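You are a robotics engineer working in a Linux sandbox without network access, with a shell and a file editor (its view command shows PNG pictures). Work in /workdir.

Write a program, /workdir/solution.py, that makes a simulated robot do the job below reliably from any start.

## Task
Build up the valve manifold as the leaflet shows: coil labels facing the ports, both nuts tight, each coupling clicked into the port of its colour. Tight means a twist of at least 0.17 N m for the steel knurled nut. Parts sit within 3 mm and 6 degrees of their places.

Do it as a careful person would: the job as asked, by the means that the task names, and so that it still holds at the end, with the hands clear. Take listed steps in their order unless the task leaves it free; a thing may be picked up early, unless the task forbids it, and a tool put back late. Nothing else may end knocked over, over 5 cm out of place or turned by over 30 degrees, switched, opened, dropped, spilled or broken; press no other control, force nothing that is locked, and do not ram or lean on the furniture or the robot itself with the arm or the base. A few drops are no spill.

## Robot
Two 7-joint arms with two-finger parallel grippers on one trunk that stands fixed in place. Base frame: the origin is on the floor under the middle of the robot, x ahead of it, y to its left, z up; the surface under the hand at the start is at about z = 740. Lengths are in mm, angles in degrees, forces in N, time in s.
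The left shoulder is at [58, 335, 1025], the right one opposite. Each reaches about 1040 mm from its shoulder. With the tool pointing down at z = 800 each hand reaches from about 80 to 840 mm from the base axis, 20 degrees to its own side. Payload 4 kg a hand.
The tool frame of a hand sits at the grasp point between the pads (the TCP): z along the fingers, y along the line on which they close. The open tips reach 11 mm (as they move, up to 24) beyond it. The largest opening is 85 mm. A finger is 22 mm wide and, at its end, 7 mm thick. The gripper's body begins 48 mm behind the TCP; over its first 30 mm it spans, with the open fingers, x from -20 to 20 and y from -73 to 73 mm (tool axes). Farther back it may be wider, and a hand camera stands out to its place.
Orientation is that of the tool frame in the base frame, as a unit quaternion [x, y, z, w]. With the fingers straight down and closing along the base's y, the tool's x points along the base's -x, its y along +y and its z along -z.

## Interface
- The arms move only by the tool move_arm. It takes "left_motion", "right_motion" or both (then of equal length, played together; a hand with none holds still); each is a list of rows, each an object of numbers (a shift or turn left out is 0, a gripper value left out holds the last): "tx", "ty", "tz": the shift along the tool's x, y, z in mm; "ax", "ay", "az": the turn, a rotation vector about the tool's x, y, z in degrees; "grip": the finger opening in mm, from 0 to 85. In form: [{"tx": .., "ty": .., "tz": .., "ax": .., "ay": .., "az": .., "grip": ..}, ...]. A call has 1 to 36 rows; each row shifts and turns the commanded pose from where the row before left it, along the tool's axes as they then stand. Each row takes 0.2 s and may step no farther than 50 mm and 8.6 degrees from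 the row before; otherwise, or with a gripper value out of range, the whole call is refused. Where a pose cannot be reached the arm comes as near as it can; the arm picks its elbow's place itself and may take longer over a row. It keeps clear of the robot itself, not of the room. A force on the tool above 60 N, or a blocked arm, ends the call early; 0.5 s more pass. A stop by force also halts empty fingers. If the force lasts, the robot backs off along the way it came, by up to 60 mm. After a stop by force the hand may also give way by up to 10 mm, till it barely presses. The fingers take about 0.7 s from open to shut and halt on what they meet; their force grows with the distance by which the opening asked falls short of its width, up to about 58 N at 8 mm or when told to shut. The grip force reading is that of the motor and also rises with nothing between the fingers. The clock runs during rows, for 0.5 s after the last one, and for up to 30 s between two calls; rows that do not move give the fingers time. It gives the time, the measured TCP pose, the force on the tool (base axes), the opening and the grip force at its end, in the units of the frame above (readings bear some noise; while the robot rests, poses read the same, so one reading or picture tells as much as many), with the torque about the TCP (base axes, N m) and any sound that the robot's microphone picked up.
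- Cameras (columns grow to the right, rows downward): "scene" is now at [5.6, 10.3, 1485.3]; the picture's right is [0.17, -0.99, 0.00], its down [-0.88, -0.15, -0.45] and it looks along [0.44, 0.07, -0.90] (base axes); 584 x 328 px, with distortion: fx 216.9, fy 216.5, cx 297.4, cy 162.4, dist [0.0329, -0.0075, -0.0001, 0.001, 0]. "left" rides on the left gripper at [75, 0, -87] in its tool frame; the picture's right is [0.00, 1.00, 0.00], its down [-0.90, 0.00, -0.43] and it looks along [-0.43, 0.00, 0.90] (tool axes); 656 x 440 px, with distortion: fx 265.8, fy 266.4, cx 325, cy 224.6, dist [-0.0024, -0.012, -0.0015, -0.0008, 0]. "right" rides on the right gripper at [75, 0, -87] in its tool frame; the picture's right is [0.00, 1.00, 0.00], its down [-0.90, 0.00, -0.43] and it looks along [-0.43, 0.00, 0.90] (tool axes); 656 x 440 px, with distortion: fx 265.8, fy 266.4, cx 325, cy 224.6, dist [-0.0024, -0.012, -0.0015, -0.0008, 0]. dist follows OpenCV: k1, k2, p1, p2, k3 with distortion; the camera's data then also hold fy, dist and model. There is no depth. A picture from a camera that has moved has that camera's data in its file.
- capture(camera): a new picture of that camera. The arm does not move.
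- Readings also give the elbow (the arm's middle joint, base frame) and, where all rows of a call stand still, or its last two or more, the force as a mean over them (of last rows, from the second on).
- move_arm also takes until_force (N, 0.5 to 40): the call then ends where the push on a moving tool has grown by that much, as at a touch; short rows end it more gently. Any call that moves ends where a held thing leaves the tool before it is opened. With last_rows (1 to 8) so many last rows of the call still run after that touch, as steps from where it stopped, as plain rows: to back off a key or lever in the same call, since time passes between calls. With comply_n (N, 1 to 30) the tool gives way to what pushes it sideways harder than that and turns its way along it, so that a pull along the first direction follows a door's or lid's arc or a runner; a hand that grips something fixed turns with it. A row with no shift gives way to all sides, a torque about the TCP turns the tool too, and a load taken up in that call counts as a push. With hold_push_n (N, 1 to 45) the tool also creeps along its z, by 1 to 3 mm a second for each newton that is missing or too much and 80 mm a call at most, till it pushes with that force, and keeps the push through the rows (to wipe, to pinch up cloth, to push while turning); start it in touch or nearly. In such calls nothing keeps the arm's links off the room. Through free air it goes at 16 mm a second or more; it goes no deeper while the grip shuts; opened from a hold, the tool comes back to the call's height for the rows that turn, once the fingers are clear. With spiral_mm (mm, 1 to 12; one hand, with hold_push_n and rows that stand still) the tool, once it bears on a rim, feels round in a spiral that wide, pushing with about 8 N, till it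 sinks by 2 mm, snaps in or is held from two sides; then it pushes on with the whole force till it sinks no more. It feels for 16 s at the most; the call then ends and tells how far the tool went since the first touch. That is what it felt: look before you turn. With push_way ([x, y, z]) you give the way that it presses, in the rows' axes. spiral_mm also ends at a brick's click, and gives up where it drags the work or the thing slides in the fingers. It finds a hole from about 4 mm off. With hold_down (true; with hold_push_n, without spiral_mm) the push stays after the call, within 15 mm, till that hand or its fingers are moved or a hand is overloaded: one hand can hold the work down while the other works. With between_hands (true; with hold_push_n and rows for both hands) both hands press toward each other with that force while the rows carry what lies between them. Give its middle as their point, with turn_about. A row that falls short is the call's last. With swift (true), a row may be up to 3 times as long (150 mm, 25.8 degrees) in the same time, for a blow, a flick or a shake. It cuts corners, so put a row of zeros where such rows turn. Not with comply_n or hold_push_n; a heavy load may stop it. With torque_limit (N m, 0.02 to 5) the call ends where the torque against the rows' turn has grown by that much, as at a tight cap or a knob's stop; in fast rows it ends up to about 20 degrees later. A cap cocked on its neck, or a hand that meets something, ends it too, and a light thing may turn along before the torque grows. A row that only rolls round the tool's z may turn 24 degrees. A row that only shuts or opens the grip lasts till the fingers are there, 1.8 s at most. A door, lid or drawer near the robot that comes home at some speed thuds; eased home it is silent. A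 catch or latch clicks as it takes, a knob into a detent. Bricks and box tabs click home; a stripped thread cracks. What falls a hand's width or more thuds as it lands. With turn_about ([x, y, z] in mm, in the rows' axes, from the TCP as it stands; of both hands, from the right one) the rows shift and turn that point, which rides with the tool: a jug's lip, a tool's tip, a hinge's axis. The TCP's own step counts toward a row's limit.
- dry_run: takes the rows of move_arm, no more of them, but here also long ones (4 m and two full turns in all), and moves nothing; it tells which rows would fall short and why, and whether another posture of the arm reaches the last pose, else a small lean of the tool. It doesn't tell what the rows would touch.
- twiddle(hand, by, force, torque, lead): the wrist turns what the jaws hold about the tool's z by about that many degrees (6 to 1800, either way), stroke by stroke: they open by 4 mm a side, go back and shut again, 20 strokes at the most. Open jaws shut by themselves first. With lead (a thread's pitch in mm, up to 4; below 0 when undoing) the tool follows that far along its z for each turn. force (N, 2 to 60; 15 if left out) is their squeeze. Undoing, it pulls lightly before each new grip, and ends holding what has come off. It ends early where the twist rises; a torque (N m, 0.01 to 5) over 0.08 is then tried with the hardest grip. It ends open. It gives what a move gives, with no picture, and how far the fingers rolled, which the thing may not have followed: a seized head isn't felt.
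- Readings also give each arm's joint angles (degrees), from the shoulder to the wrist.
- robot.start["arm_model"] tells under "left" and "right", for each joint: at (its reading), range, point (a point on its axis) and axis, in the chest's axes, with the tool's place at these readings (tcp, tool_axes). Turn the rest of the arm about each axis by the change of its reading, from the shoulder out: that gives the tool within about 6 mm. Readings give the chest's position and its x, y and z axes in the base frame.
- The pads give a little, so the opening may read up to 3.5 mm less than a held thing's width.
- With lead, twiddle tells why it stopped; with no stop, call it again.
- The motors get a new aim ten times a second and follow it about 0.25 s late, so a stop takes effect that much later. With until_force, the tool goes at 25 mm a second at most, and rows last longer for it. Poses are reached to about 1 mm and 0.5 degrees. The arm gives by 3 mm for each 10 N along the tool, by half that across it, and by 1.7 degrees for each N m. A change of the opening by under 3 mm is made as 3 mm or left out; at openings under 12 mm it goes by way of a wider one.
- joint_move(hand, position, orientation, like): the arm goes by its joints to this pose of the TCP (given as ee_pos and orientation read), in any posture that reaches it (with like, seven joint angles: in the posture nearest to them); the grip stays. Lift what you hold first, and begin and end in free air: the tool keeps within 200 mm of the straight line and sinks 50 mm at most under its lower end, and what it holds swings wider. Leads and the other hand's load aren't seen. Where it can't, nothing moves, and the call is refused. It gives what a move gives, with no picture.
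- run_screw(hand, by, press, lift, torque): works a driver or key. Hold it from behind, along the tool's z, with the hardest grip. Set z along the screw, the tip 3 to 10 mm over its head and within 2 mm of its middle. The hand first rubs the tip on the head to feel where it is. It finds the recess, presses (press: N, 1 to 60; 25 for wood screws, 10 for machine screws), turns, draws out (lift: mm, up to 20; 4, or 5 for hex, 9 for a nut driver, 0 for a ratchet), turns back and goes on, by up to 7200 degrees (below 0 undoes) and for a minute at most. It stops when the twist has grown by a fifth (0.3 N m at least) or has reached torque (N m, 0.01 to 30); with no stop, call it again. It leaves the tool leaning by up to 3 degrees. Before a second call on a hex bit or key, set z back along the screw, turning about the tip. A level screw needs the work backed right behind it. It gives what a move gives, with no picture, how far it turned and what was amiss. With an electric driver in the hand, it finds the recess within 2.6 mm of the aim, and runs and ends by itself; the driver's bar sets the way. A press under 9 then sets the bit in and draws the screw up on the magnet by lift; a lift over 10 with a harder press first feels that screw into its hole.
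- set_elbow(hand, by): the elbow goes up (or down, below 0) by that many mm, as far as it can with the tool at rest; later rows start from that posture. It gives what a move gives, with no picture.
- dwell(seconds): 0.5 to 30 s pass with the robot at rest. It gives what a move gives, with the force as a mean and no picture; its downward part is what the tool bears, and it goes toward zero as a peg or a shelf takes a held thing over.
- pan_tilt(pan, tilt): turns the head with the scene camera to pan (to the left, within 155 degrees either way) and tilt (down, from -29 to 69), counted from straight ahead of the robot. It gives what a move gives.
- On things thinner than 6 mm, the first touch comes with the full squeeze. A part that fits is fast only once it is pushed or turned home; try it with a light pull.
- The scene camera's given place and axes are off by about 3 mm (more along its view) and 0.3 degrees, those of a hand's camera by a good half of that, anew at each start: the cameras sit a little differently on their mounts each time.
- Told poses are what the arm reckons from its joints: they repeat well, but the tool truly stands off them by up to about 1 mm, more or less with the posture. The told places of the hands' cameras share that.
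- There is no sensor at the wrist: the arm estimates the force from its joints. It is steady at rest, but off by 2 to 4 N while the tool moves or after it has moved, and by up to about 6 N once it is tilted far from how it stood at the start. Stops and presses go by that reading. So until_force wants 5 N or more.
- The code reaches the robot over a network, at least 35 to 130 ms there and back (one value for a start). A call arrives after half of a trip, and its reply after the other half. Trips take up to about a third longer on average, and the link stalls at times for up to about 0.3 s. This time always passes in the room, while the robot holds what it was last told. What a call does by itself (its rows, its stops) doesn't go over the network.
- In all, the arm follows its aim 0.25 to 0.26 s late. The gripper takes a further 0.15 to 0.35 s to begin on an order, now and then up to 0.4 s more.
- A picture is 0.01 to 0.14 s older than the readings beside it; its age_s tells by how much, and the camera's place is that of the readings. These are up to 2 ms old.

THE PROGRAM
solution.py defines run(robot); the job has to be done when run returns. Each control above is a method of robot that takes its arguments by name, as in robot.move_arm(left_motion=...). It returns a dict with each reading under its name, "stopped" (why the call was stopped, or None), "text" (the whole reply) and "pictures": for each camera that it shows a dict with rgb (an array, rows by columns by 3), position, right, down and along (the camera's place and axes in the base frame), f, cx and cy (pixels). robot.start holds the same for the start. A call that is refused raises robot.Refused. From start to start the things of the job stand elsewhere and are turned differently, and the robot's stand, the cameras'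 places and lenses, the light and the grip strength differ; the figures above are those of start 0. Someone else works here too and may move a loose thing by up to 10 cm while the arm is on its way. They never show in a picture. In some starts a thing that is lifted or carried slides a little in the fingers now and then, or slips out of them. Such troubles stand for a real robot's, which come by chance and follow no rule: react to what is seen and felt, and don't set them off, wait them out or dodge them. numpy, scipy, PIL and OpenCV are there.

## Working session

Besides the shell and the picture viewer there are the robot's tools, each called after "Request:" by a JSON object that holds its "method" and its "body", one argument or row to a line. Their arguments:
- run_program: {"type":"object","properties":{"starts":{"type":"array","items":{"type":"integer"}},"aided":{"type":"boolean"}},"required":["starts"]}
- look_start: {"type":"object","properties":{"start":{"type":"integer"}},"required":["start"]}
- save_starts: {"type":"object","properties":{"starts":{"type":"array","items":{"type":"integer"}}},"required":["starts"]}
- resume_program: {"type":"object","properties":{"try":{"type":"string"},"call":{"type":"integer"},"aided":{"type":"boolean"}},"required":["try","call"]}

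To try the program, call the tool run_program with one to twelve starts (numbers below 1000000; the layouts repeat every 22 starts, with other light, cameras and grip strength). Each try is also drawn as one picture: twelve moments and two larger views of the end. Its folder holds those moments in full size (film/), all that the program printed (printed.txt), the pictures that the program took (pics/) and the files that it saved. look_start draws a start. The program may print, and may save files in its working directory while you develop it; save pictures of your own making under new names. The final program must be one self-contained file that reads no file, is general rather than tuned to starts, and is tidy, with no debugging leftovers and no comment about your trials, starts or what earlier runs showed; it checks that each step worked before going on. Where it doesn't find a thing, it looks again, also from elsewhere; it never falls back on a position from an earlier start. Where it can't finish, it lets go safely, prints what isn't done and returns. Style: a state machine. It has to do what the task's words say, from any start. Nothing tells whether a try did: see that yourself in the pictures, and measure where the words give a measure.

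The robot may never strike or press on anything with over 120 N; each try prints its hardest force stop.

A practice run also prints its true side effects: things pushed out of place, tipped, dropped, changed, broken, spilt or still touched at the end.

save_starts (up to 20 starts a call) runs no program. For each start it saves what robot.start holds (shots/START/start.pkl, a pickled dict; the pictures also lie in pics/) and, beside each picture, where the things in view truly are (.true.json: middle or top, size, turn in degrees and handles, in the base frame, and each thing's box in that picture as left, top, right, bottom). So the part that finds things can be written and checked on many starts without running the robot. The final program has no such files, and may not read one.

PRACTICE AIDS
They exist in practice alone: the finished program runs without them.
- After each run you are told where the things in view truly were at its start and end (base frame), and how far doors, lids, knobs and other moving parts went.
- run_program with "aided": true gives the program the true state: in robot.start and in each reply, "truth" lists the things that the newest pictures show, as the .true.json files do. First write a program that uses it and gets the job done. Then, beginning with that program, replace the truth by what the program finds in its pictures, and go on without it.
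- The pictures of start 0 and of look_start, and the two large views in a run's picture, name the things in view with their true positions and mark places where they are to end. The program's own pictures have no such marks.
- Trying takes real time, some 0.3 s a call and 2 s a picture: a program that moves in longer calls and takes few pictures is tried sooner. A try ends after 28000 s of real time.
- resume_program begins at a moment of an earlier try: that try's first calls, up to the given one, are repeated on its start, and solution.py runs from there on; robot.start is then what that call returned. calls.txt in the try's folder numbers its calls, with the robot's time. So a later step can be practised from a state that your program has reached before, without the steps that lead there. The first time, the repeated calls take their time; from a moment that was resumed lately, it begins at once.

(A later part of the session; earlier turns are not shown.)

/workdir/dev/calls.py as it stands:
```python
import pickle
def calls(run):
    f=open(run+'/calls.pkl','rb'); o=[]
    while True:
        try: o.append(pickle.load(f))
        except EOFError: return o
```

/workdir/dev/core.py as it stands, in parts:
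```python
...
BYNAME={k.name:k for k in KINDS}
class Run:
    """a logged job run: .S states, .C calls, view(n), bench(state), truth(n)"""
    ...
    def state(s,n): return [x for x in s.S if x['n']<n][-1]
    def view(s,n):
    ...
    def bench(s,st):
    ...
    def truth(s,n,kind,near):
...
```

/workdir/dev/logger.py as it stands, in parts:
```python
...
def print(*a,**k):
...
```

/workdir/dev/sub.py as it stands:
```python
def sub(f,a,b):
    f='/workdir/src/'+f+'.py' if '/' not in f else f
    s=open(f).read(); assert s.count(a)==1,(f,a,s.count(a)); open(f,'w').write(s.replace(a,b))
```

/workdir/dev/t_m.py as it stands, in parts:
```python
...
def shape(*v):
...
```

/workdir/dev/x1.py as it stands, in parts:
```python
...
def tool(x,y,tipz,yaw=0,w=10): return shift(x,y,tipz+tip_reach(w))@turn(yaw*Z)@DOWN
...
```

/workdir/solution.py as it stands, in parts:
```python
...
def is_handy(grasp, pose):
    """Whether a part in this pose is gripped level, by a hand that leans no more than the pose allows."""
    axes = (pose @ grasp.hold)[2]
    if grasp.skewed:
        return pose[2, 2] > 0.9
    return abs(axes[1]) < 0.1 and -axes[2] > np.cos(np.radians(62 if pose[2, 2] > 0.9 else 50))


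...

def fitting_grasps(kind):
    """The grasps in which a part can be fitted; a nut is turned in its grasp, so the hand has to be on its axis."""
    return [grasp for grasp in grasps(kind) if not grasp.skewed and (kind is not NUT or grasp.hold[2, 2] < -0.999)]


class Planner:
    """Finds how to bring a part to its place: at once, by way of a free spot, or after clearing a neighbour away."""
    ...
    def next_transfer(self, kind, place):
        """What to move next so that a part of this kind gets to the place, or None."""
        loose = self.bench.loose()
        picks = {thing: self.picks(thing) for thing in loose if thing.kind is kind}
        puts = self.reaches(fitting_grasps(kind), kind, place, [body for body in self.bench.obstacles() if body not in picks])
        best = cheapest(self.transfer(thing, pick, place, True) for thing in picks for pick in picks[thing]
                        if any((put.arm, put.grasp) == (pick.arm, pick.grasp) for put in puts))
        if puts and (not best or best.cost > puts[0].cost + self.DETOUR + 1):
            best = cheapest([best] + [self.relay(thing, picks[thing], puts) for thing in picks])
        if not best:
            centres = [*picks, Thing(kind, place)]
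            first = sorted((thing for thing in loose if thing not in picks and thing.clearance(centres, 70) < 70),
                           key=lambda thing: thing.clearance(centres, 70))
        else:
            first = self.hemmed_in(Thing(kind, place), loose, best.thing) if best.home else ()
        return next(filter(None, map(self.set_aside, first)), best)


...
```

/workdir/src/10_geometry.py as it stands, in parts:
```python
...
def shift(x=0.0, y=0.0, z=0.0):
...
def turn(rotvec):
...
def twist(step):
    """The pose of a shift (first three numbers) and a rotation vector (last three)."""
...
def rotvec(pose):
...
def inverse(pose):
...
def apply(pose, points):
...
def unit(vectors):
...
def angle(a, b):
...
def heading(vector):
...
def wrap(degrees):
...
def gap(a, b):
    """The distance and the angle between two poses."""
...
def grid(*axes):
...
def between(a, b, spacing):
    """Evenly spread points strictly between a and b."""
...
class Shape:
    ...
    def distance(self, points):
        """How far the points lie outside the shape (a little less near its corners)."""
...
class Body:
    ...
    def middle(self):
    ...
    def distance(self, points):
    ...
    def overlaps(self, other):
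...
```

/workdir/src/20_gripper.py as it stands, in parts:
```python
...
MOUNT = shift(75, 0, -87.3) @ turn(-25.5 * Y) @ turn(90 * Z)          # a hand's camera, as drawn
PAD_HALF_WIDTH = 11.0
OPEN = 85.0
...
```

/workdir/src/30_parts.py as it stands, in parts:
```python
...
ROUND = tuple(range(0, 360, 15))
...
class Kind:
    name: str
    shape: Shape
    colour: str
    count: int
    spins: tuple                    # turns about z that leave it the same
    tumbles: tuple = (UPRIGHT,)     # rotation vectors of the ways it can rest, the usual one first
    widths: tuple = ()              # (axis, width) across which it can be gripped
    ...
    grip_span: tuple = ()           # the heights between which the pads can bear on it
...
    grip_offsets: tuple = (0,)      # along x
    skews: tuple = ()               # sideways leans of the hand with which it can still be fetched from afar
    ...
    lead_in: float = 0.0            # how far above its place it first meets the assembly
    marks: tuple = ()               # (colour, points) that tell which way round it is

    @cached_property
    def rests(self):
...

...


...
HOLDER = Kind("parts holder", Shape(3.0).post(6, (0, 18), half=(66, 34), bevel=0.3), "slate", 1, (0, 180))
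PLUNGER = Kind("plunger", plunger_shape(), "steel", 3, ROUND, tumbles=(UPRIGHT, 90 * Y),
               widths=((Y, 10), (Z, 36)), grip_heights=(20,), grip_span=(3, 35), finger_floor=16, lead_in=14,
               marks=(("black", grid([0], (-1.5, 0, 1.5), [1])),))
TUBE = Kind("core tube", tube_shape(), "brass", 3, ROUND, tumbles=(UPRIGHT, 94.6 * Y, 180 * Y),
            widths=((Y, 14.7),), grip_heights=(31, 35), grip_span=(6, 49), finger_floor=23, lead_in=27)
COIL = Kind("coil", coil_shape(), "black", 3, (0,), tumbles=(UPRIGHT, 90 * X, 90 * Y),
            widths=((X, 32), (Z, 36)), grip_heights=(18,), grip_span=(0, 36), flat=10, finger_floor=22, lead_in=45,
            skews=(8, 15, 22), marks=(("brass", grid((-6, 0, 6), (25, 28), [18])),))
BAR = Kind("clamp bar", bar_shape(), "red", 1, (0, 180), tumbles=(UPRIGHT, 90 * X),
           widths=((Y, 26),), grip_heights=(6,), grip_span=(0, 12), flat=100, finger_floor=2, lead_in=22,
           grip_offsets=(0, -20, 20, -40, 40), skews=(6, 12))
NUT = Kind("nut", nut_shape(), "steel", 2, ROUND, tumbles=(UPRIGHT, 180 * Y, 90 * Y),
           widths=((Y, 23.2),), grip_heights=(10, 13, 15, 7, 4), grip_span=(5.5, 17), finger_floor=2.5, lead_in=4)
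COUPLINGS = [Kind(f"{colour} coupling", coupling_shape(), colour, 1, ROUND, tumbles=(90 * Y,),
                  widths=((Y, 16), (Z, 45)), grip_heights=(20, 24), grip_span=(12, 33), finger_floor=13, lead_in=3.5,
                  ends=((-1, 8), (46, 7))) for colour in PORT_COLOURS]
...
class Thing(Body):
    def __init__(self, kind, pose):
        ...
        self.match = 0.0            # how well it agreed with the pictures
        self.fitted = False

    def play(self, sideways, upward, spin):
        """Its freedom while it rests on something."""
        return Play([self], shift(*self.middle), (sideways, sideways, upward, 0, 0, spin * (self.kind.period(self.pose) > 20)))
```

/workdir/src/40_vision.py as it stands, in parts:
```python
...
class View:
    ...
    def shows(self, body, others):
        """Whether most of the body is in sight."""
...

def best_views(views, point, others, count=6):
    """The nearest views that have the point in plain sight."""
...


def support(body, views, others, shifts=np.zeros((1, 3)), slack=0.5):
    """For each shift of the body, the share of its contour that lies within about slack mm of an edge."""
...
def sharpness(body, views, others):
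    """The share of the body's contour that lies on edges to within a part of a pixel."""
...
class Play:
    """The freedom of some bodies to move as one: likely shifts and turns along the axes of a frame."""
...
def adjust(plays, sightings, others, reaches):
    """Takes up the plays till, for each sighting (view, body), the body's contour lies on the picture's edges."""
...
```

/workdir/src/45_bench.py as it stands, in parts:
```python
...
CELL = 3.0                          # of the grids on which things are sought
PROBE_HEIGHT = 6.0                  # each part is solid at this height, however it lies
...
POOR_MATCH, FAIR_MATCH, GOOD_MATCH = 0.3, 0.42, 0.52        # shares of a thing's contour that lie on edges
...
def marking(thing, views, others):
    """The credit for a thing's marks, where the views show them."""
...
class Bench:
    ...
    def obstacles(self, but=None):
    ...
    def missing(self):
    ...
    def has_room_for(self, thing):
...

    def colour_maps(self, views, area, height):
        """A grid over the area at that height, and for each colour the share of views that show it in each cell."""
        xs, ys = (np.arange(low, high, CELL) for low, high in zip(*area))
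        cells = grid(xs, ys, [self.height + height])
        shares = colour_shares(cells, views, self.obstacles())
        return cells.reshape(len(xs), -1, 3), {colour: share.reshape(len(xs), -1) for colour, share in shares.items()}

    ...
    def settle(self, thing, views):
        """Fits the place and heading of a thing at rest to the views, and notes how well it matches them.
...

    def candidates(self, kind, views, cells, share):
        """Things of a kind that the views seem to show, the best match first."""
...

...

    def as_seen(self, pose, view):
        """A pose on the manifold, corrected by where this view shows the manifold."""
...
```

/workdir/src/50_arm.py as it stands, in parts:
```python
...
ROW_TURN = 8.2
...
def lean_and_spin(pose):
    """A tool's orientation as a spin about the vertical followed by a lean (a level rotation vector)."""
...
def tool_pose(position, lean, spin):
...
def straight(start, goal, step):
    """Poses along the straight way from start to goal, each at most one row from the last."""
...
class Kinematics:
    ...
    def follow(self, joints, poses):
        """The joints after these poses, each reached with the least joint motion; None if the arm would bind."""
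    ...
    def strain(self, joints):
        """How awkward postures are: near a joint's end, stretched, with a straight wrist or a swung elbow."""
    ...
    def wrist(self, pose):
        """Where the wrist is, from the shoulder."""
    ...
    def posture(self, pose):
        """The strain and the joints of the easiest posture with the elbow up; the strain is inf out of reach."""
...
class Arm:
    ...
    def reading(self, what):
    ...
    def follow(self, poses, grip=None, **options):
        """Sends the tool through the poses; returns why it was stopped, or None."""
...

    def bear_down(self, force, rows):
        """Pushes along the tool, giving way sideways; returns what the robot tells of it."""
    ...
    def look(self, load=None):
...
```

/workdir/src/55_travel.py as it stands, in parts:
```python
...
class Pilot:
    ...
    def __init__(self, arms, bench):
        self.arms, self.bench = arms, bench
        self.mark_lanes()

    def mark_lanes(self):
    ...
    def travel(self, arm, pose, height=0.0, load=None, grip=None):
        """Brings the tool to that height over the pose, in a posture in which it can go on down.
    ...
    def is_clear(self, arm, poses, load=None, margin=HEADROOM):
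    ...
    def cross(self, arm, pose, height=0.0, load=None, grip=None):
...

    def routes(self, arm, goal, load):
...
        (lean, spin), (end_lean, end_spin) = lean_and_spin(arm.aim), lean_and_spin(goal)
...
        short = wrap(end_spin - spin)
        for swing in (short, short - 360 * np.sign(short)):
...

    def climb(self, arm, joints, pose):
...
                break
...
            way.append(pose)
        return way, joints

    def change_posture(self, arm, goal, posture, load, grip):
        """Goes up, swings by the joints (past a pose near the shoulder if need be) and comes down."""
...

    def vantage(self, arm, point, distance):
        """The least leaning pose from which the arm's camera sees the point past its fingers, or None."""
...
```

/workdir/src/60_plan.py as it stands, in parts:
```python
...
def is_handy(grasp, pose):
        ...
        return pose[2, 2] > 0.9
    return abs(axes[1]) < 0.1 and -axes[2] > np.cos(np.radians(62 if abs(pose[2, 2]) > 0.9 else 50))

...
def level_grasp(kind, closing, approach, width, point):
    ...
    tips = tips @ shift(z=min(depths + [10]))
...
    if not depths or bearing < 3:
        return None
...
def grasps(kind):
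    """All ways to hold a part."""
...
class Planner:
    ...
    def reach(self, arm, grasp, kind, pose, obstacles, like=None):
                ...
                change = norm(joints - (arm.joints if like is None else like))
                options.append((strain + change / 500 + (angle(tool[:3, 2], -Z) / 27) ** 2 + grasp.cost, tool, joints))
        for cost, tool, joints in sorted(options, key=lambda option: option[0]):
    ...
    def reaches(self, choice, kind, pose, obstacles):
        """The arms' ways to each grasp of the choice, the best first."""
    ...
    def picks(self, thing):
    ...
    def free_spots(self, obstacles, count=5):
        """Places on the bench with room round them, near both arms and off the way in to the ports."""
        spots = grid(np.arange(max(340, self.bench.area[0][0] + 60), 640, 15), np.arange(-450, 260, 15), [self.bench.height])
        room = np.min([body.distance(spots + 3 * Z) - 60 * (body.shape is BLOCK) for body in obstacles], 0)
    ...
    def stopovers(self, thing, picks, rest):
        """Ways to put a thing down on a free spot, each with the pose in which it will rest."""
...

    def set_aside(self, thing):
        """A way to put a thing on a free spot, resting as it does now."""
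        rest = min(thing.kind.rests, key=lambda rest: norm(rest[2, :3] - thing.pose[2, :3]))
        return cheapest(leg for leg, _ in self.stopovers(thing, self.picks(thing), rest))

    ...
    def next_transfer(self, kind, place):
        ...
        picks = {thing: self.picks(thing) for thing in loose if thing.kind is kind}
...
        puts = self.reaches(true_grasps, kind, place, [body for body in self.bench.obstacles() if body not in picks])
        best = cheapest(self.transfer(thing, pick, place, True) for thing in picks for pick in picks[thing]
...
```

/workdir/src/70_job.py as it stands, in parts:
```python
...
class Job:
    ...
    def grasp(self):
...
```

```bash
cd /workdir && python3 - <<'E'
import sys; sys.path.insert(0,'dev')
from sub import sub
sub('30_parts','''    grip_offsets: tuple''','''    flat: float = 0.0               # half the width of the flats on which they bear
    grip_offsets: tuple''')
sub('30_parts','grip_heights=(20, 24), grip_span=(3, 35)','grip_heights=(20,), grip_span=(3, 35)')
sub('30_parts','grip_heights=(31,)','grip_heights=(31, 35)')
sub('30_parts','grip_span=(0, 36), finger_floor','grip_span=(0, 36), flat=10, finger_floor')
sub('30_parts','grip_span=(0, 12), finger_floor','grip_span=(0, 12), flat=100, finger_floor')
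sub('30_parts','grip_heights=(10, 13, 7)','grip_heights=(10, 13, 15, 7, 4)')
sub('30_parts','grip_heights=(20,), grip_span=(12, 33)','grip_heights=(20, 24), grip_span=(12, 33)')
sub('60_plan','''    x, _, z = apply(inverse(tips), between(*np.outer(kind.grip_span, Z), 0.5)).T
    bearing = 0.5 * (np.minimum(PAD_HALF_WIDTH - np.abs(x), -z) > (3 if closing[2] else 1.5)).sum()
''','''    face = between(*np.outer(kind.grip_span, Z), 0.5)[:, None] + np.outer(np.linspace(-1, 1, 21), kind.flat * np.cross(closing, Z))
    x, _, z = apply(inverse(tips), face).T
    bearing = 0.5 * (np.minimum(PAD_HALF_WIDTH - np.abs(x), -z) > (3 if closing[2] else 1.5)).any(0).sum()
''')
sub('60_plan','62 if pose[2, 2] > 0.9 else 50','62 if abs(pose[2, 2]) > 0.9 else 50')
sub('60_plan','''def fitting_grasps(kind):
    """The grasps in which a part can be fitted; a nut is turned in its grasp, so the hand has to be on its axis."""
    return [grasp for grasp in grasps(kind) if not grasp.skewed and (kind is not NUT or grasp.hold[2, 2] < -0.999)]


''','')
sub('60_plan','''        puts = self.reaches(fitting_grasps(kind), kind, place, [body''','''        true_grasps = [grasp for grasp in grasps(kind) if not grasp.skewed]
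        puts = self.reaches(true_grasps, kind, place, [body''')
s=open('src/55_travel.py').read(); a=s.index('    def routes('); b=s.index('    def change_posture')
s=s[:a]+'''    def routes(self, arm, goal, load):
        """Ways to the goal that rise no higher than need be: the hand spinning the short way, then the long way."""
        (lean, spin), (end_lean, end_spin) = lean_and_spin(arm.aim), lean_and_spin(goal)
        start, across = arm.aim[:3, 3], goal[:3, 3] - arm.aim[:3, 3]
        short = wrap(end_spin - spin)
        for swing in (short, short - 360 * np.sign(short)):
            count = int(max(norm(across) / (35 if load else 42), (abs(swing) + norm(end_lean - lean)) / ROW_TURN)) + 2
            line = [tool_pose(start + k * across, lean + k * (end_lean - lean), spin + k * swing)
                    for k in np.linspace(0, 1, count)]
            needs = [next((rise for rise in range(0, 300, 20) if self.is_clear(arm, [shift(z=rise) @ pose], load)), 300)
                     for pose in line[1:-1]]
            apart = np.abs(np.subtract.outer(range(count), range(count)))
            rises = ([0, *needs, 0] - 20 * np.maximum(0, apart - 1)).max(1)
            way = [arm.aim] + [shift(z=rise) @ pose for rise, pose in zip(rises, line)] + [goal]
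            yield [pose for here, there in zip(way, way[1:]) for pose in straight(here, there, 48)]

    def climb(self, arm, joints, pose):
        """The way up from a pose, and the joints at its top. A stretched arm is drawn in, a leaning hand is righted."""
        kinematics, way = arm.kinematics, [pose]
        while way[-1][2, 3] < self.bench.height + 230:
            pose = shift(z=20) @ way[-1]
            lean, spin = lean_and_spin(pose)
            steps = (pose, shift(*-12 * unit(kinematics.wrist(pose) * (1, 1, 0))) @ pose,
                     tool_pose(pose[:3, 3], unit(lean) * max(0, norm(lean) - 6), spin))
            options = [(kinematics.strain(after) + 0.2 * (step is not pose), after, step)
                       for step in steps for after in [kinematics.follow(joints, [step])] if after is not None]
            if not options:
                break
            _, joints, pose = min(options, key=lambda option: option[0])
            way.append(pose)
        return way, joints

'''+s[b:]
open('src/55_travel.py','w').write(s)
E
python3 dev/t_gr.py; (timeout 500 python3 dev/t_plan.py "[0,2,3,5,7,9]" > /tmp/a.txt 2>&1 & timeout 500 python3 dev/t_plan.py "[10,11,12,18,20,21]" > /tmp/b.txt 2>&1; wait); cat /tmp/a.txt /tmp/b.txt | sed -E 's/ [a-z]+:r\([01]\.[0-9],[0-9]\.[0-9]\)//g'
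```

```text
plunger 21 w10/0:0.0[16-35] w10/15:0.0[19-35] w10/30:0.0[22-35] w10/45:2.5[28-35] w10/75:0.0[17-31] w10/90:0.0[9-31] w10/105:0.0[9-23] w10/120:2.0[8-16] w10/135:2.5[5-12] w36/90:2.0[3-35]
core tube 32 w15/0:0.0[23-49] w15/15:0.0[26-49] w15/30:0.0[28-49] w15/45:0.0[33-46] w15/60:0.0[33-47] w15/75:0.0[20-42] w15/90:0.0[20-42] w15/105:0.0[20-42] w15/120:0.0[19-37] w15/135:0.0[16-32] w15/150:0.0[9-42] w15/165:0.0[6-41] w15/180:0.0[6-41]
coil 58 w32/0:0.0[22-36] w32/15:0.0[26-36] w32/30:0.0[31-36] w32/75:0.0[7-29] w32/90:0.0[7-29] w32/105:0.0[7-29] w32/120:0.0[6-30] w32/135:0.0[3-32] w36/90:2.0[0-36]
clamp bar 65 w26/0:0.0[2-12] w26/15:0.5[5-12] w26/30:0.0[8-12] w26/45:end w26/60:1.1[5-12]
nut 28 w23/0:0.0[6-17] w23/15:0.0[6-17] w23/30:0.0[8-17] w23/45:0.0[8-17] w23/60:0.0[6-17] w23/75:0.0[6-17] w23/90:0.0[6-17] w23/105:0.0[6-17] w23/120:0.5[6-14] w23/135:1.0[6-12] w23/150:0.5[6-12] w23/165:0.0[6-13] w23/180:0.0[6-16]
green coupling 31 w7/90:end w8/90:end w16/0:0.0[13-33] w16/15:0.0[16-33] w16/30:0.0[18-33] w16/45:0.0[22-33] w16/60:0.0[21-33] w16/75:0.0[12-31] w16/90:0.0[12-31] w16/105:0.0[12-31] w16/120:0.0[12-23] w16/135:0.0[12-22] w45/90:2.0[12-33]
{'parts holder': 0, 'clamp bar': 65, 'coil': 58, 'core tube': 32, 'green coupling': 31, 'red coupling': 31, 'blue coupling': 31, 'nut': 28, 'plunger': 21}
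0 34 cor:l15/15(0.5,2.1) coi:r15/15(0.5,2.4) coi:r15/15(0.5,4.6) cla:r15/15(1.7,5.2) gre:l30/60(1.7,6.7) red:l30/60(4.1,6.6) blu>:l(0.3,0.2) blu:l45/45(3.0,4.6)
2 32 plu:l15/15(0.4,5.9) plu:r15/15(1.4,5.8) cor:r15/15(0.6,2.0) cor:r15/15(0.5,2.0) red>:r15/15(1.8,0.4) cor:l30/30(1.4,3.3) coi:r15/15(0.6,2.2) coi:r15/15(0.5,4.5) blu>:l(8.7,4.1) nut:r15/15(0.6,1.3) gre>:r(0.6,0.3) gre:l45/45(3.0,4.5) red:r45/45(3.6,4.6) blu:l45/45(3.6,4.7)
3 39 plu:l15/15(4.7,5.8) cor:r15/15(0.4,2.0) coi:r15/15(0.5,2.3) coi:r15/15(0.5,4.3) cla:l30/30(4.1,5.2) gre:l30/60(1.5,6.6) red>:l(4.6,2.2) red:l45/45(3.1,4.6) blu:l30/60(1.6,6.6)
5 21 plu:l15/15(0.5,5.6) plu:l15/15(0.5,6.2) coi:l15/15(0.5,2.2) coi:r15/15(0.6,4.6) cla:r30/30(3.3,5.3) nut:r15/15(0.6,1.3) gre:l30/60(1.5,6.6) red>:l15/0(2.5,2.2) red:l45/45(3.0,4.5) blu:l45/45(3.0,4.6)
7 34 plu:l30/30(1.4,6.9) cor:r15/15(2.2,2.0) cor>:l(0.1,0.1) cla>:r(3.1,0.8) coi:r15/15(0.8,2.4) coi:r15/15(1.3,5.1) gre:l45/45(2.9,4.4) red>:r(0.6,0.2) red:l45/45(2.9,4.4) blu:l30/60(2.0,6.5)
9 34 plu:r15/15(0.5,5.7) cor:l15/15(0.4,2.5) cor:r(3.9,1.7) blu>:r(2.6,2.5) coi:r15/15(0.5,2.3) coi:r15/15(0.7,4.4) cla:l30/30(2.2,5.2) nut:r15/15(0.5,1.3) gre:r45/45(4.4,4.9) red:l45/45(3.0,4.6) blu:r45/45(2.9,4.7)
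{'parts holder': 0, 'clamp bar': 65, 'coil': 58, 'core tube': 32, 'green coupling': 31, 'red coupling': 31, 'blue coupling': 31, 'nut': 28, 'plunger': 21}
10 42 plu:r15/15(0.6,5.6) plu:l15/15(0.5,5.7) plu:r15/15(0.6,5.7) coi:r15/15(0.6,2.3) coi:r15/15(0.6,4.7) gre>:r(8.0,4.1) gre:l45/45(2.9,4.6) red>:r15/0(3.0,2.2) red:l45/45(2.9,4.6) blu:r45/45(3.1,4.7)
11 30 plu:r15/15(0.6,5.6) plu:l45/45(5.7,10.8) cor:r15/15(0.6,1.9) cor:l15/15(0.4,1.9) cla>:r(2.0,0.1) cor:l15/15(0.5,2.6) coi:r15/15(0.5,2.4) coi:r15/15(0.7,4.5) nut:r15/15(0.6,1.3) gre:l30/60(1.6,6.6) red:l30/60(1.7,6.6) blu:l30/60(4.5,6.6)
12 33 plu:r15/15(0.6,5.6) plu:r15/15(0.5,5.7) cor:r15/15(0.6,1.9) cor:l30/30(1.4,5.1) coi:r15/15(0.5,2.4) coi:r15/15(0.8,4.5) gre>:l3(3.4,2.3) gre:l45/45(2.9,4.4) red>:l15/15(0.6,0.6) red:l45/45(2.9,4.5) blu>:r30/30(1.5,1.5) blu:l45/45(3.1,4.6)
18 25 plu:r(2.7,5.3) plu>:l(0.4,0.2) plu:l45/45(4.9,10.3) coi:l15/15(0.5,2.4) coi:r15/15(0.6,6.6) cla:l45/45(4.5,6.9) nut:r15/15(0.6,1.3) gre>:l15/15(0.5,0.4) gre:l30/60(1.5,6.5) red:l45/45(4.5,4.6) blu:l30/60(1.6,6.5)
20 35 plu:r15/15(0.5,5.7) plu:l30/30(1.4,7.0) cor:r15/15(0.5,2.0) cla>:r(2.2,0.2) cor:l45/45(4.1,4.5) coi:r15/15(0.6,2.4) coi>S:r15/15(4.4,4.5) coi:r15/15(0.6,4.4) gre:l30/60(1.5,6.5) red:r45/45(5.8,4.6) blu>:l30/30(1.7,1.4) blu:l45/45(3.0,4.5)
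21 33 plu>:l(0.1,0.1) cor:r30/30(1.6,3.6) nut>:r(3.4,0.1) coi:r15/15(0.6,2.3) coi:r15/15(0.7,4.7) cla>S:r12/12(6.1,3.9) nut:r15/15(0.5,1.2) gre:l45/45(3.2,4.6) red>:r(0.6,0.1) red:l45/45(3.0,4.5) blu>:l30/30(4.3,1.4) blu:l45/45(3.4,4.7)
```

```bash
cd /workdir && python3 - <<'E'
import sys; sys.path.insert(0,'dev')
from sub import sub
sub('30_parts','''    flat: float = 0.0               # half the width of the flats on which they bear
''','')
sub('30_parts','grip_heights=(18,), grip_span=(0, 36), flat=10,','grip_heights=(18, 26, 32), grip_span=(0, 36),')
sub('30_parts','grip_heights=(6,), grip_span=(0, 12), flat=100,','grip_heights=(6, 10, 14), grip_span=(0, 12),')
sub('60_plan','''    face = between(*np.outer(kind.grip_span, Z), 0.5)[:, None] + np.outer(np.linspace(-1, 1, 21), kind.flat * np.cross(closing, Z))
    x, _, z = apply(inverse(tips), face).T
''','''    x, _, z = apply(inverse(tips), between(*grid([point[0]], [0], kind.grip_span), 0.5)).T
''')
sub('60_plan','.any(0).sum()','.sum()')
E
python3 dev/t_gr.py | grep -E "^coil|^clamp"
cat > dev/t_hand.py <<'E'
from core import *
O=[]
for run in sorted(glob.glob(sys.argv[1]+'*')):
    R=Run(run)
    for n in R.caps:
        st=R.state(n)
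        if st['load'] is None: continue
        k=BYNAME[st['thing'][0]]; v=R.view(n); T=v.tool; b=v.hand[1]; p0=b.pose; m0=b.middle; t=R.truth(n,k,m0)
        if not t: continue
        d=(t['centre']-m0)@T[:3,:3]; res=[]
        sh=grid(np.arange(-6,6.1),[0],np.arange(-6,6.1))@T[:3,:3].T
        sc=support(b,[v],(),sh)-.01*norm(sh,axis=1)
        for s in (0*Z,sh[sc.argmax()]):
            b.pose=shift(*s)@p0
            adjust([Play([b],T@shift(z=15),(1,.5,1,0,.5,0))],[(v,b)],(),(3,2,2))
            res.append((sharpness(b,[v],()),support(b,[v],())[0],(b.middle-m0)@T[:3,:3]))
        O.append((k.name,d,res))
        if norm(d[::2])>2.6 or norm(res[1][2])>1.5: print(run[14:],n,k.name[:5],round(angle(T[:3,2],-Z)),'true',d[::2].round(1),*[f'| {a:.2f} {c:.2f} {e[::2].round(1)}' for a,c,e in res])
print(len(O),np.median([o[2][0][2] for o in O],0),np.percentile([abs(o[2][0][2]) for o in O],90,axis=0))
E
python3 dev/t_hand.py runs/016
```

```text
coil 66 w32/0:0.0[22-36] w32/15:0.0[26-36] w32/30:0.0[28-36] w32/45:0.0[28-36] w32/60:3.0[30-36] w32/75:0.0[7-29] w32/90:0.0[7-29] w32/105:0.0[7-29] w32/120:0.0[6-30] w32/135:0.0[3-32] w36/90:2.0[0-36]
clamp bar 65 w26/0:0.0[2-12] w26/15:0.0[5-12] w26/30:1.0[6-12] w26/45:1.5[6-12] w26/60:1.0[4-12]
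10 90 plung 15 true [0.9 0.4] | 0.36 0.43 [0.4 0.3] | 0.42 0.40 [ 2.8 -3.1]
10 116 plung 15 true [0.5 0.1] | 0.34 0.49 [ 0.4 -0.3] | 0.43 0.53 [ 1.2 -1.3]
10 133 core  0 true [0.5 0.4] | 0.42 0.55 [-0.1 -0.9] | 0.47 0.52 [ 0.8 -2.4]
10 150 core  0 true [1.2 0.5] | 0.40 0.54 [0.6 0.4] | 0.40 0.53 [2.4 0.4]
10 167 core  0 true [0.3 0.4] | 0.40 0.52 [0.4 0.2] | 0.40 0.55 [ 1.2 -1.1]
10 309 green 45 true [-0.6 -0.3] | 0.53 0.65 [ 0.4 -0.5] | 0.54 0.67 [ 1.1 -1.5]
11 99 plung 30 true [-1.4  2.6] | 0.43 0.43 [-0.6 -0.5] | 0.43 0.51 [-2.4  4.7]
12 139 plung 15 true [-0.  -0.9] | 0.38 0.34 [-0.6 -0.5] | 0.37 0.31 [ 0.7 -2.2]
12 156 plung 15 true [-0.2 -0.9] | 0.36 0.52 [ 0.4 -0.3] | 0.47 0.55 [ 2.3 -2.8]
12 173 core  0 true [1. 0.] | 0.41 0.54 [0. 0.] | 0.42 0.55 [ 2.2 -4.4]
12 283 clamp 0 true [-0.3  0.9] | 0.51 0.68 [ 0.4 -0.6] | 0.52 0.67 [ 0.7 -1.4]
12 317 nut 0 true [ 1.4 -4. ] | 0.06 0.06 [-0.1 -0.1] | 0.54 0.54 [-0.8 -2.5]
12 337 green 0 true [ 0.3 -0.6] | 0.57 0.62 [ 0.4 -0.4] | 0.52 0.65 [ 2.5 -3.2]
18 70 plung 0 true [3.3 0.9] | 0.22 0.16 [-0.  -0.1] | 0.47 0.36 [3.4 0.1]
18 148 plung 45 true [0.8 1.5] | 0.32 0.41 [-0.2 -0.4] | 0.25 0.35 [-6.  -4.9]
18 183 core  0 true [-0.   0.8] | 0.43 0.50 [0.2 0.3] | 0.34 0.47 [ 2.4 -0.6]
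18 297 nut 0 true [-0.2 -0.1] | 0.57 0.66 [-0.8  0.4] | 0.59 0.67 [-1.3  1.1]
18 314 nut 15 true [-0.   0.1] | 0.32 0.45 [-0.9  0.1] | 0.35 0.44 [-1.5  1. ]
18 363 green 15 true [0.3 0.1] | 0.50 0.51 [ 0.  -0.7] | 0.51 0.54 [ 0.7 -1.6]
2 64 plung 0 true [ 0.1 -0.4] | 0.50 0.48 [ 0.2 -0.4] | 0.58 0.53 [ 1.2 -1.8]
2 138 core  15 true [-0.6  0.9] | 0.61 0.65 [-0.3  0. ] | 0.64 0.68 [ 0.3 -1.5]
2 332 green 0 true [ 0.4 -0.7] | 0.42 0.52 [-0. -0.] | 0.43 0.50 [ 1.1 -1.3]
20 107 plung 30 true [1.6 0.7] | 0.47 0.51 [-0.2 -0.3] | 0.51 0.55 [ 2.9 -4. ]
20 161 clamp 0 true [-1.1  0.3] | 0.58 0.76 [-0.  -1.2] | 0.59 0.74 [ 0.  -1.7]
20 214 coil 0 true [-0.7  1. ] | 0.51 0.72 [-1.2  0.8] | 0.51 0.71 [-1.2  0.9]
21 87 plung 0 true [-0.8  0.4] | 0.50 0.43 [ 0.2 -0.4] | 0.55 0.49 [ 1.1 -1.7]
21 144 core  0 true [0.3 1.1] | 0.54 0.54 [-0.6  0. ] | 0.61 0.60 [ 0.9 -3.4]
21 163 core  0 true [0.1 0.8] | 0.55 0.60 [-0.4  0.1] | 0.59 0.63 [ 0.7 -2.5]
21 180 core  30 true [-3.8 -2.4] | 0.64 0.56 [0.9 0.7] | 0.69 0.69 [-0.9  3.8]
21 310 clamp 0 true [-0.3  0.9] | 0.53 0.80 [ 0.2 -1.4] | 0.53 0.79 [ 0.3 -1.5]
21 455 blue  30 true [0.1 1.2] | 0.42 0.58 [ 0.6 -0.7] | 0.46 0.60 [ 1.2 -1.6]
3 72 plung 0 true [-0.5 -0.2] | 0.52 0.49 [-0.  -0.3] | 0.54 0.50 [ 1.  -1.8]
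5 105 plung 15 true [-1.8 -0.2] | 0.29 0.42 [-0.4 -0.6] | 0.36 0.45 [ 1.  -2.3]
5 125 core  0 true [-1.2  1.3] | 0.45 0.49 [-0.4 -0.5] | 0.50 0.48 [ 1.4 -4.2]
5 142 core  0 true [-0.7  0.8] | 0.46 0.45 [-0.4 -0. ] | 0.26 0.54 [ 1.2 -0.9]
5 212 coil 15 true [1.7 4.2] | 0.40 0.36 [-0.8  0.4] | 0.55 0.82 [2.  2.7]
5 320 nut 0 true [-2.6  0.1] | 0.31 0.49 [0.3 0.2] | 0.45 0.60 [-2.1  4.6]
7 103 plung 30 true [3.8 1.3] | 0.61 0.43 [ 0.2 -0. ] | 0.64 0.65 [-2.7  5.8]
7 123 core  0 true [1.4 0.3] | 0.50 0.52 [0.4 0.1] | 0.49 0.60 [ 2.5 -4.4]
7 160 core  0 true [-0.8  0.1] | 0.52 0.59 [-0.3  0.4] | 0.46 0.60 [ 0.3 -1.6]
7 180 clamp 0 true [ 1.3 -0.3] | 0.52 0.72 [ 0.3 -1. ] | 0.53 0.79 [ 1.6 -1.8]
7 197 core  0 true [-0.3  0.3] | 0.39 0.48 [-0.3  0.2] | 0.40 0.49 [ 2.3 -5.2]
7 345 nut 0 true [-1.3 -1.4] | 0.41 0.50 [0.6 1.2] | 0.51 0.51 [-1.   3.7]
159 [-0.13 -0.05 -0.01] [0.62 0.23 0.75]
```

```bash
cd /workdir && cat > dev/t_hand.py <<'E'
from core import *
for run in sorted(glob.glob(sys.argv[1]+'*')):
    R=Run(run)
    for n in R.caps:
        st=R.state(n)
        if st['load'] is None: continue
        k=BYNAME[st['thing'][0]]; v=R.view(n); T=v.tool; b=v.hand[1]; t=R.truth(n,k,b.middle)
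        if not t: continue
        ac=unit(np.cross(T[:3,1],b.middle-v.eye)); d=(t['centre']-b.middle)@ac; s=np.arange(-6,6.1,.5)
        sc=support(b,[v],(),np.outer(s,ac)); near=sc[abs(s)<=1].max(); gain=sc.max()-near
        if abs(d)>2.2 or gain>.03: print(run[14:],n,k.name[:5],round(angle(T[:3,2],-Z)),f'true {d:.1f} found {s[sc.argmax()]} near {near:.2f} gain {gain:.2f}')
E
python3 dev/t_hand.py runs/016
```

```text
10 150 core  0 true 1.3 found 1.5 near 0.49 gain 0.04
12 317 nut 0 true -1.2 found -2.0 near 0.24 gain 0.29
18 70 plung 0 true 3.3 found 2.5 near 0.20 gain 0.17
18 148 plung 45 true 1.4 found 1.5 near 0.28 gain 0.07
21 180 core  30 true -4.5 found 2.0 near 0.42 gain 0.19
5 212 coil 15 true 3.8 found 3.5 near 0.39 gain 0.43
7 103 plung 30 true 3.9 found 1.5 near 0.58 gain 0.00
```

```bash
cd /workdir && python3 - <<'E'
import sys; sys.path.insert(0,'dev')
from sub import sub
sub('30_parts','''        self.fitted = False

''','''        self.fitted = False
        self.evidence = 0.0         # for its lying this way round rather than end for end
        self.sure = kind.spins is not ROUND or (kind is not NUT and pose[2, 2] > 0.9)

    def end_for_end(self):
        axis = X if abs(self.pose[2, 2]) > 0.9 else Z
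        return Thing(self.kind, shift(*self.middle) @ turn(180 * axis) @ shift(*-self.middle) @ self.pose)

''')
sub('40_vision','''def best_views(''','''def has_slid(view):
    """Whether the part in the hand shows clearly off the place where it was gripped."""
    load, slides = view.hand[1], np.arange(-6, 6.1, 0.5)
    across = unit(np.cross(view.tool[:3, 1], load.middle - view.eye))
    scores = support(load, [view], (), np.outer(slides, across))
    return scores.max() > scores[np.abs(slides) <= 1].max() + 0.15


def best_views(''')
sub('45_bench','''    def colour_maps(self, views, area, height):
        """A grid over the area at that height, and for each colour the share of views that show it in each cell."""
        xs, ys = (np.arange(low, high, CELL) for low, high in zip(*area))
        cells = grid(xs, ys, [self.height + height])
''','''    def colour_maps(self, views, area, height, shelves=()):
        """A grid at that height over the bench and the shelves, and for each colour the share of views that show it there."""
        xs, ys = (np.arange(low, high, CELL) for low, high in zip(*area))
        cells = grid(xs, ys, [self.height + height])
        for shelf in shelves:
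            top = shelf.middle[2] + shelf.shape.extent[2]
            cells[shelf.distance(cells * (1, 1, 0) + (top - 1) * Z) < 0, 2] = top + height
''')
s=open('src/45_bench.py').read(); a=s.index('    def candidates('); b=s.index('    def as_seen')
s=s[:a]+'''    def candidates(self, kind, views, cells, share, tidy):
        """Things of a kind that the views seem to show, the best match first."""
        wanted, found, good = self.missing().count(kind), [], 0
        for rest in kind.rests:
            good *= tidy
            guesses = self.guesses(kind, rest, views, cells, share) if good < wanted else []
            for _ in range(wanted + 3):
                if not guesses or good >= wanted:
                    break
                rivals = [thing for thing in guesses if norm(thing.middle - guesses[0].middle) < 20][:8]
                for thing in rivals:
                    self.settle(thing, best_views(views, thing.middle, ()))
                best = max(rivals, key=lambda thing: thing.match)
                if self.has_room_for(best):
                    found.append(best)
                    good += best.match > GOOD_MATCH
                guesses = [thing for thing in guesses[1:] if not thing.overlaps(best)]
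        return sorted(found, key=lambda thing: -thing.match)

    def seek(self, views, area, least_match, tidy):
        """Adds the missing things that the views show, and returns those that are worth a closer look.

        On a tidy bench nothing lies on the block or the holder, and the usual way to rest is taken if it matches."""
        shelves = [] if tidy else self.manifold[:1] + [thing for thing in self.things if thing.kind is HOLDER]
        cells, shares = self.colour_maps(views, area, PROBE_HEIGHT, shelves)
        doubts = []
        for kind in dict.fromkeys(self.missing()):
            if kind.colour == "steel":
                cells, shares = self.colour_maps(views, area, PROBE_HEIGHT, shelves)
            for thing in self.candidates(kind, views, cells, shares[kind.colour], tidy):
                if kind in self.missing() and self.has_room_for(thing):
                    (self.things if thing.match > least_match else doubts).append(thing)
        return sorted((thing for thing in doubts if thing.match > POOR_MATCH), key=lambda thing: -thing.match)

    def review(self, view, point, least_match):
        """Fits the loose things round the point afresh, and returns those that are no longer there."""
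        gone, shifts = [], grid(np.arange(-4, 4.1), np.arange(-4, 4.1), [0])
        for thing in self.things:
            others = self.obstacles(but=thing)
            if not thing.fitted and thing.distance(point[None])[0] < 150 and view.shows(thing, others):
                scores = support(thing, [view], others, shifts, slack=1) - 0.02 * norm(shifts, axis=1)
                thing.pose = shift(*shifts[scores.argmax()]) @ thing.pose
                self.settle(thing, [view])
                if thing.match < least_match * thing.kind.plainness:
                    gone.append(thing)
        return gone

    def pinpoint(self, thing, views):
        """Fits a thing to close views of one camera, and notes how well it matches the last of them."""
        others = self.obstacles(but=thing)
        adjust([thing.play(1.5, 0.5, 3)], list(product(views, [thing])), others, (3, 2, 2))
        thing.match = support(thing, views[-1:], others)[0]

    def orient(self, thing, views):
        """Weighs which way round the views show a thing, and turns it to the likelier way."""
        others, rivals, merits = self.obstacles(but=thing), (thing, thing.end_for_end()), []
        for rival in rivals:
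            adjust([rival.play(3, 0.5, 8)], list(product(views, [rival])), others, (4, 3, 2))
            rival.match = support(rival, views, others)[0]
            merits.append(0.0)
            for view in views:
                fit = copy(rival)
                if abs(fit.pose[2, 2]) < 0.9:
                    adjust([fit.play(1.5, 0.5, 3)], [(view, fit)], others, (2, 2))
                merits[-1] += sharpness(fit, [view], others) + marking(fit, [view], others)
        evidence = thing.evidence + merits[0] - merits[1]
        best = rivals[int(evidence < 0)]
        thing.pose, thing.match, thing.evidence = best.pose, best.match, abs(evidence)

    def on_axis(self, thing, place, views, rises=(0,), spins=(0,)):
        """The fitted thing as the views show it, sought at these heights over its place and these turns about it."""
        others, turns = self.obstacles(but=thing), thing.kind is COIL
        part = max((Thing(thing.kind, place @ shift(z=rise) @ turn(spin * Z)) for rise in rises for spin in spins if turns or not spin),
                   key=lambda part: support(part, views, others, slack=1)[0])
        adjust([Play([part], part.pose, (0.5, 0.5, 2, 0.7, 0.7, 4 * turns))], list(product(views, [part])), others, (4, 3, 2))
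        part.match = support(part, views, others)[0]
        return part

'''+s[b:]
open('src/45_bench.py','w').write(s)
sub('30_parts','''    marks: tuple = () ''','''    plainness: float = 1.0          # how well its outline shows; polished steel mirrors the bench
    marks: tuple = () ''')
sub('30_parts','''               marks=(("black"''','''               plainness=0.6, marks=(("black"''')
sub('50_arm','''    def bear_down(''','''    def push(self, most):
        """Pushes along the tool in small steps, up to that force; tells whether something snapped in.

        The arm yields sideways under the load, so each step also sets the tool back on its line."""
        line, idle = self.pose, self.reading("contact_force")
        for _ in range(24):
            miss = inverse(self.pose) @ line
            stopped = self.follow([self.aim @ twist((miss[0, 3], miss[1, 3], 2.5, *rotvec(miss)))])
            if "snap" in self.link.readings["text"]:
                return True
            if stopped or norm(self.reading("contact_force") - idle) > most:
                break
        return False

    def bear_down(''')
s=open('src/55_travel.py').read(); a=s.index('    def vantage(')
s=s[:a]+'''    def vantage(self, arm, point, distance, spin=None):
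        """The nearest and least leaning pose from which the arm's camera sees the point past its fingers, or None."""
        bearing = heading(point - arm.kinematics.shoulder)
        spin = bearing + 30 * arm.side if spin is None else spin
        for farther, lean in product((0, 30, 60), (0, 15, 30, 45)):
            facing = tool_pose(point, apply(turn(bearing * Z), -lean * Y), spin)
            pose = facing @ shift(*-MOUNT[:3, 3] - (distance + farther) * unit(Z - 0.27 * X))
            if arm.kinematics.posture(pose)[0] < 1.5 and self.is_clear(arm, [pose]):
                return pose
        return None

    def tour(self, arm, poses):
        """Pictures from the poses, the nearest one next."""
        poses, views = [pose for pose in poses if pose is not None], []
        while poses:
            self.travel(arm, poses.pop(np.argmin([gap(arm.aim, pose)[0] for pose in poses])), grip=OPEN)
            views.append(arm.look())
        return views

    def look_over(self, points, distance=255.0):
        """Pictures of the points, each taken by the arm on its side."""
        return [view for arm in self.arms for view in
                self.tour(arm, [self.vantage(arm, point, distance) for point in points if (point[1] > 0) == (arm.side > 0)])]

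    def look_round(self, body, distance=160.0):
        """Four close pictures of a body by one camera; if it lies, two from either end."""
        options = []
        for arm, half_turn in product(self.arms, (0, 180)):
            spin = half_turn + (heading(body.pose[:3, 2]) + 90 if abs(body.pose[2, 2]) < 0.9 else 45 * arm.side)
            points = body.middle + apply(turn(spin * Z), grid((-10, 45), (-75, 75), [0]))
            poses = [self.vantage(arm, point, distance, spin) for point in points]
            cost = sum(20 if pose is None else arm.kinematics.posture(pose)[0] + (pose[2, 3] - body.middle[2]) / 30
                       + gap(arm.aim, pose)[0] / 1000 for pose in poses)
            options.append((cost, arm, poses))
        return self.tour(*min(options, key=lambda option: option[0])[1:])


'''
open('src/55_travel.py','w').write(s)
sub('60_plan','''        self.arms, self.bench = arms, bench
''','''        self.arms, self.bench = arms, bench
        self.failures = []          # (arm, grasp) with which something went wrong; others are tried first
''')
sub('60_plan','''                options.append((strain + change / 500 + (angle(tool[:3, 2], -Z) / 27) ** 2 + grasp.cost, tool, joints))''','''                cost = strain + change / 500 + (angle(tool[:3, 2], -Z) / 27) ** 2 + grasp.cost
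                options.append((cost + self.failures.count((arm, grasp)), tool, joints))''')
sub('60_plan','max(340, self.bench.area[0][0] + 60)','max(360, self.bench.area[0][0] + 100)')
sub('60_plan','''    def set_aside(self, thing):
        """A way to put a thing on a free spot, resting as it does now."""''','''    def set_aside(self, thing, picks=None):
        """A way to put a thing on a free spot, resting as it did."""''')
sub('60_plan','self.stopovers(thing, self.picks(thing), rest)','self.stopovers(thing, picks or self.picks(thing), rest)')
E
```

```text
(no output)
```

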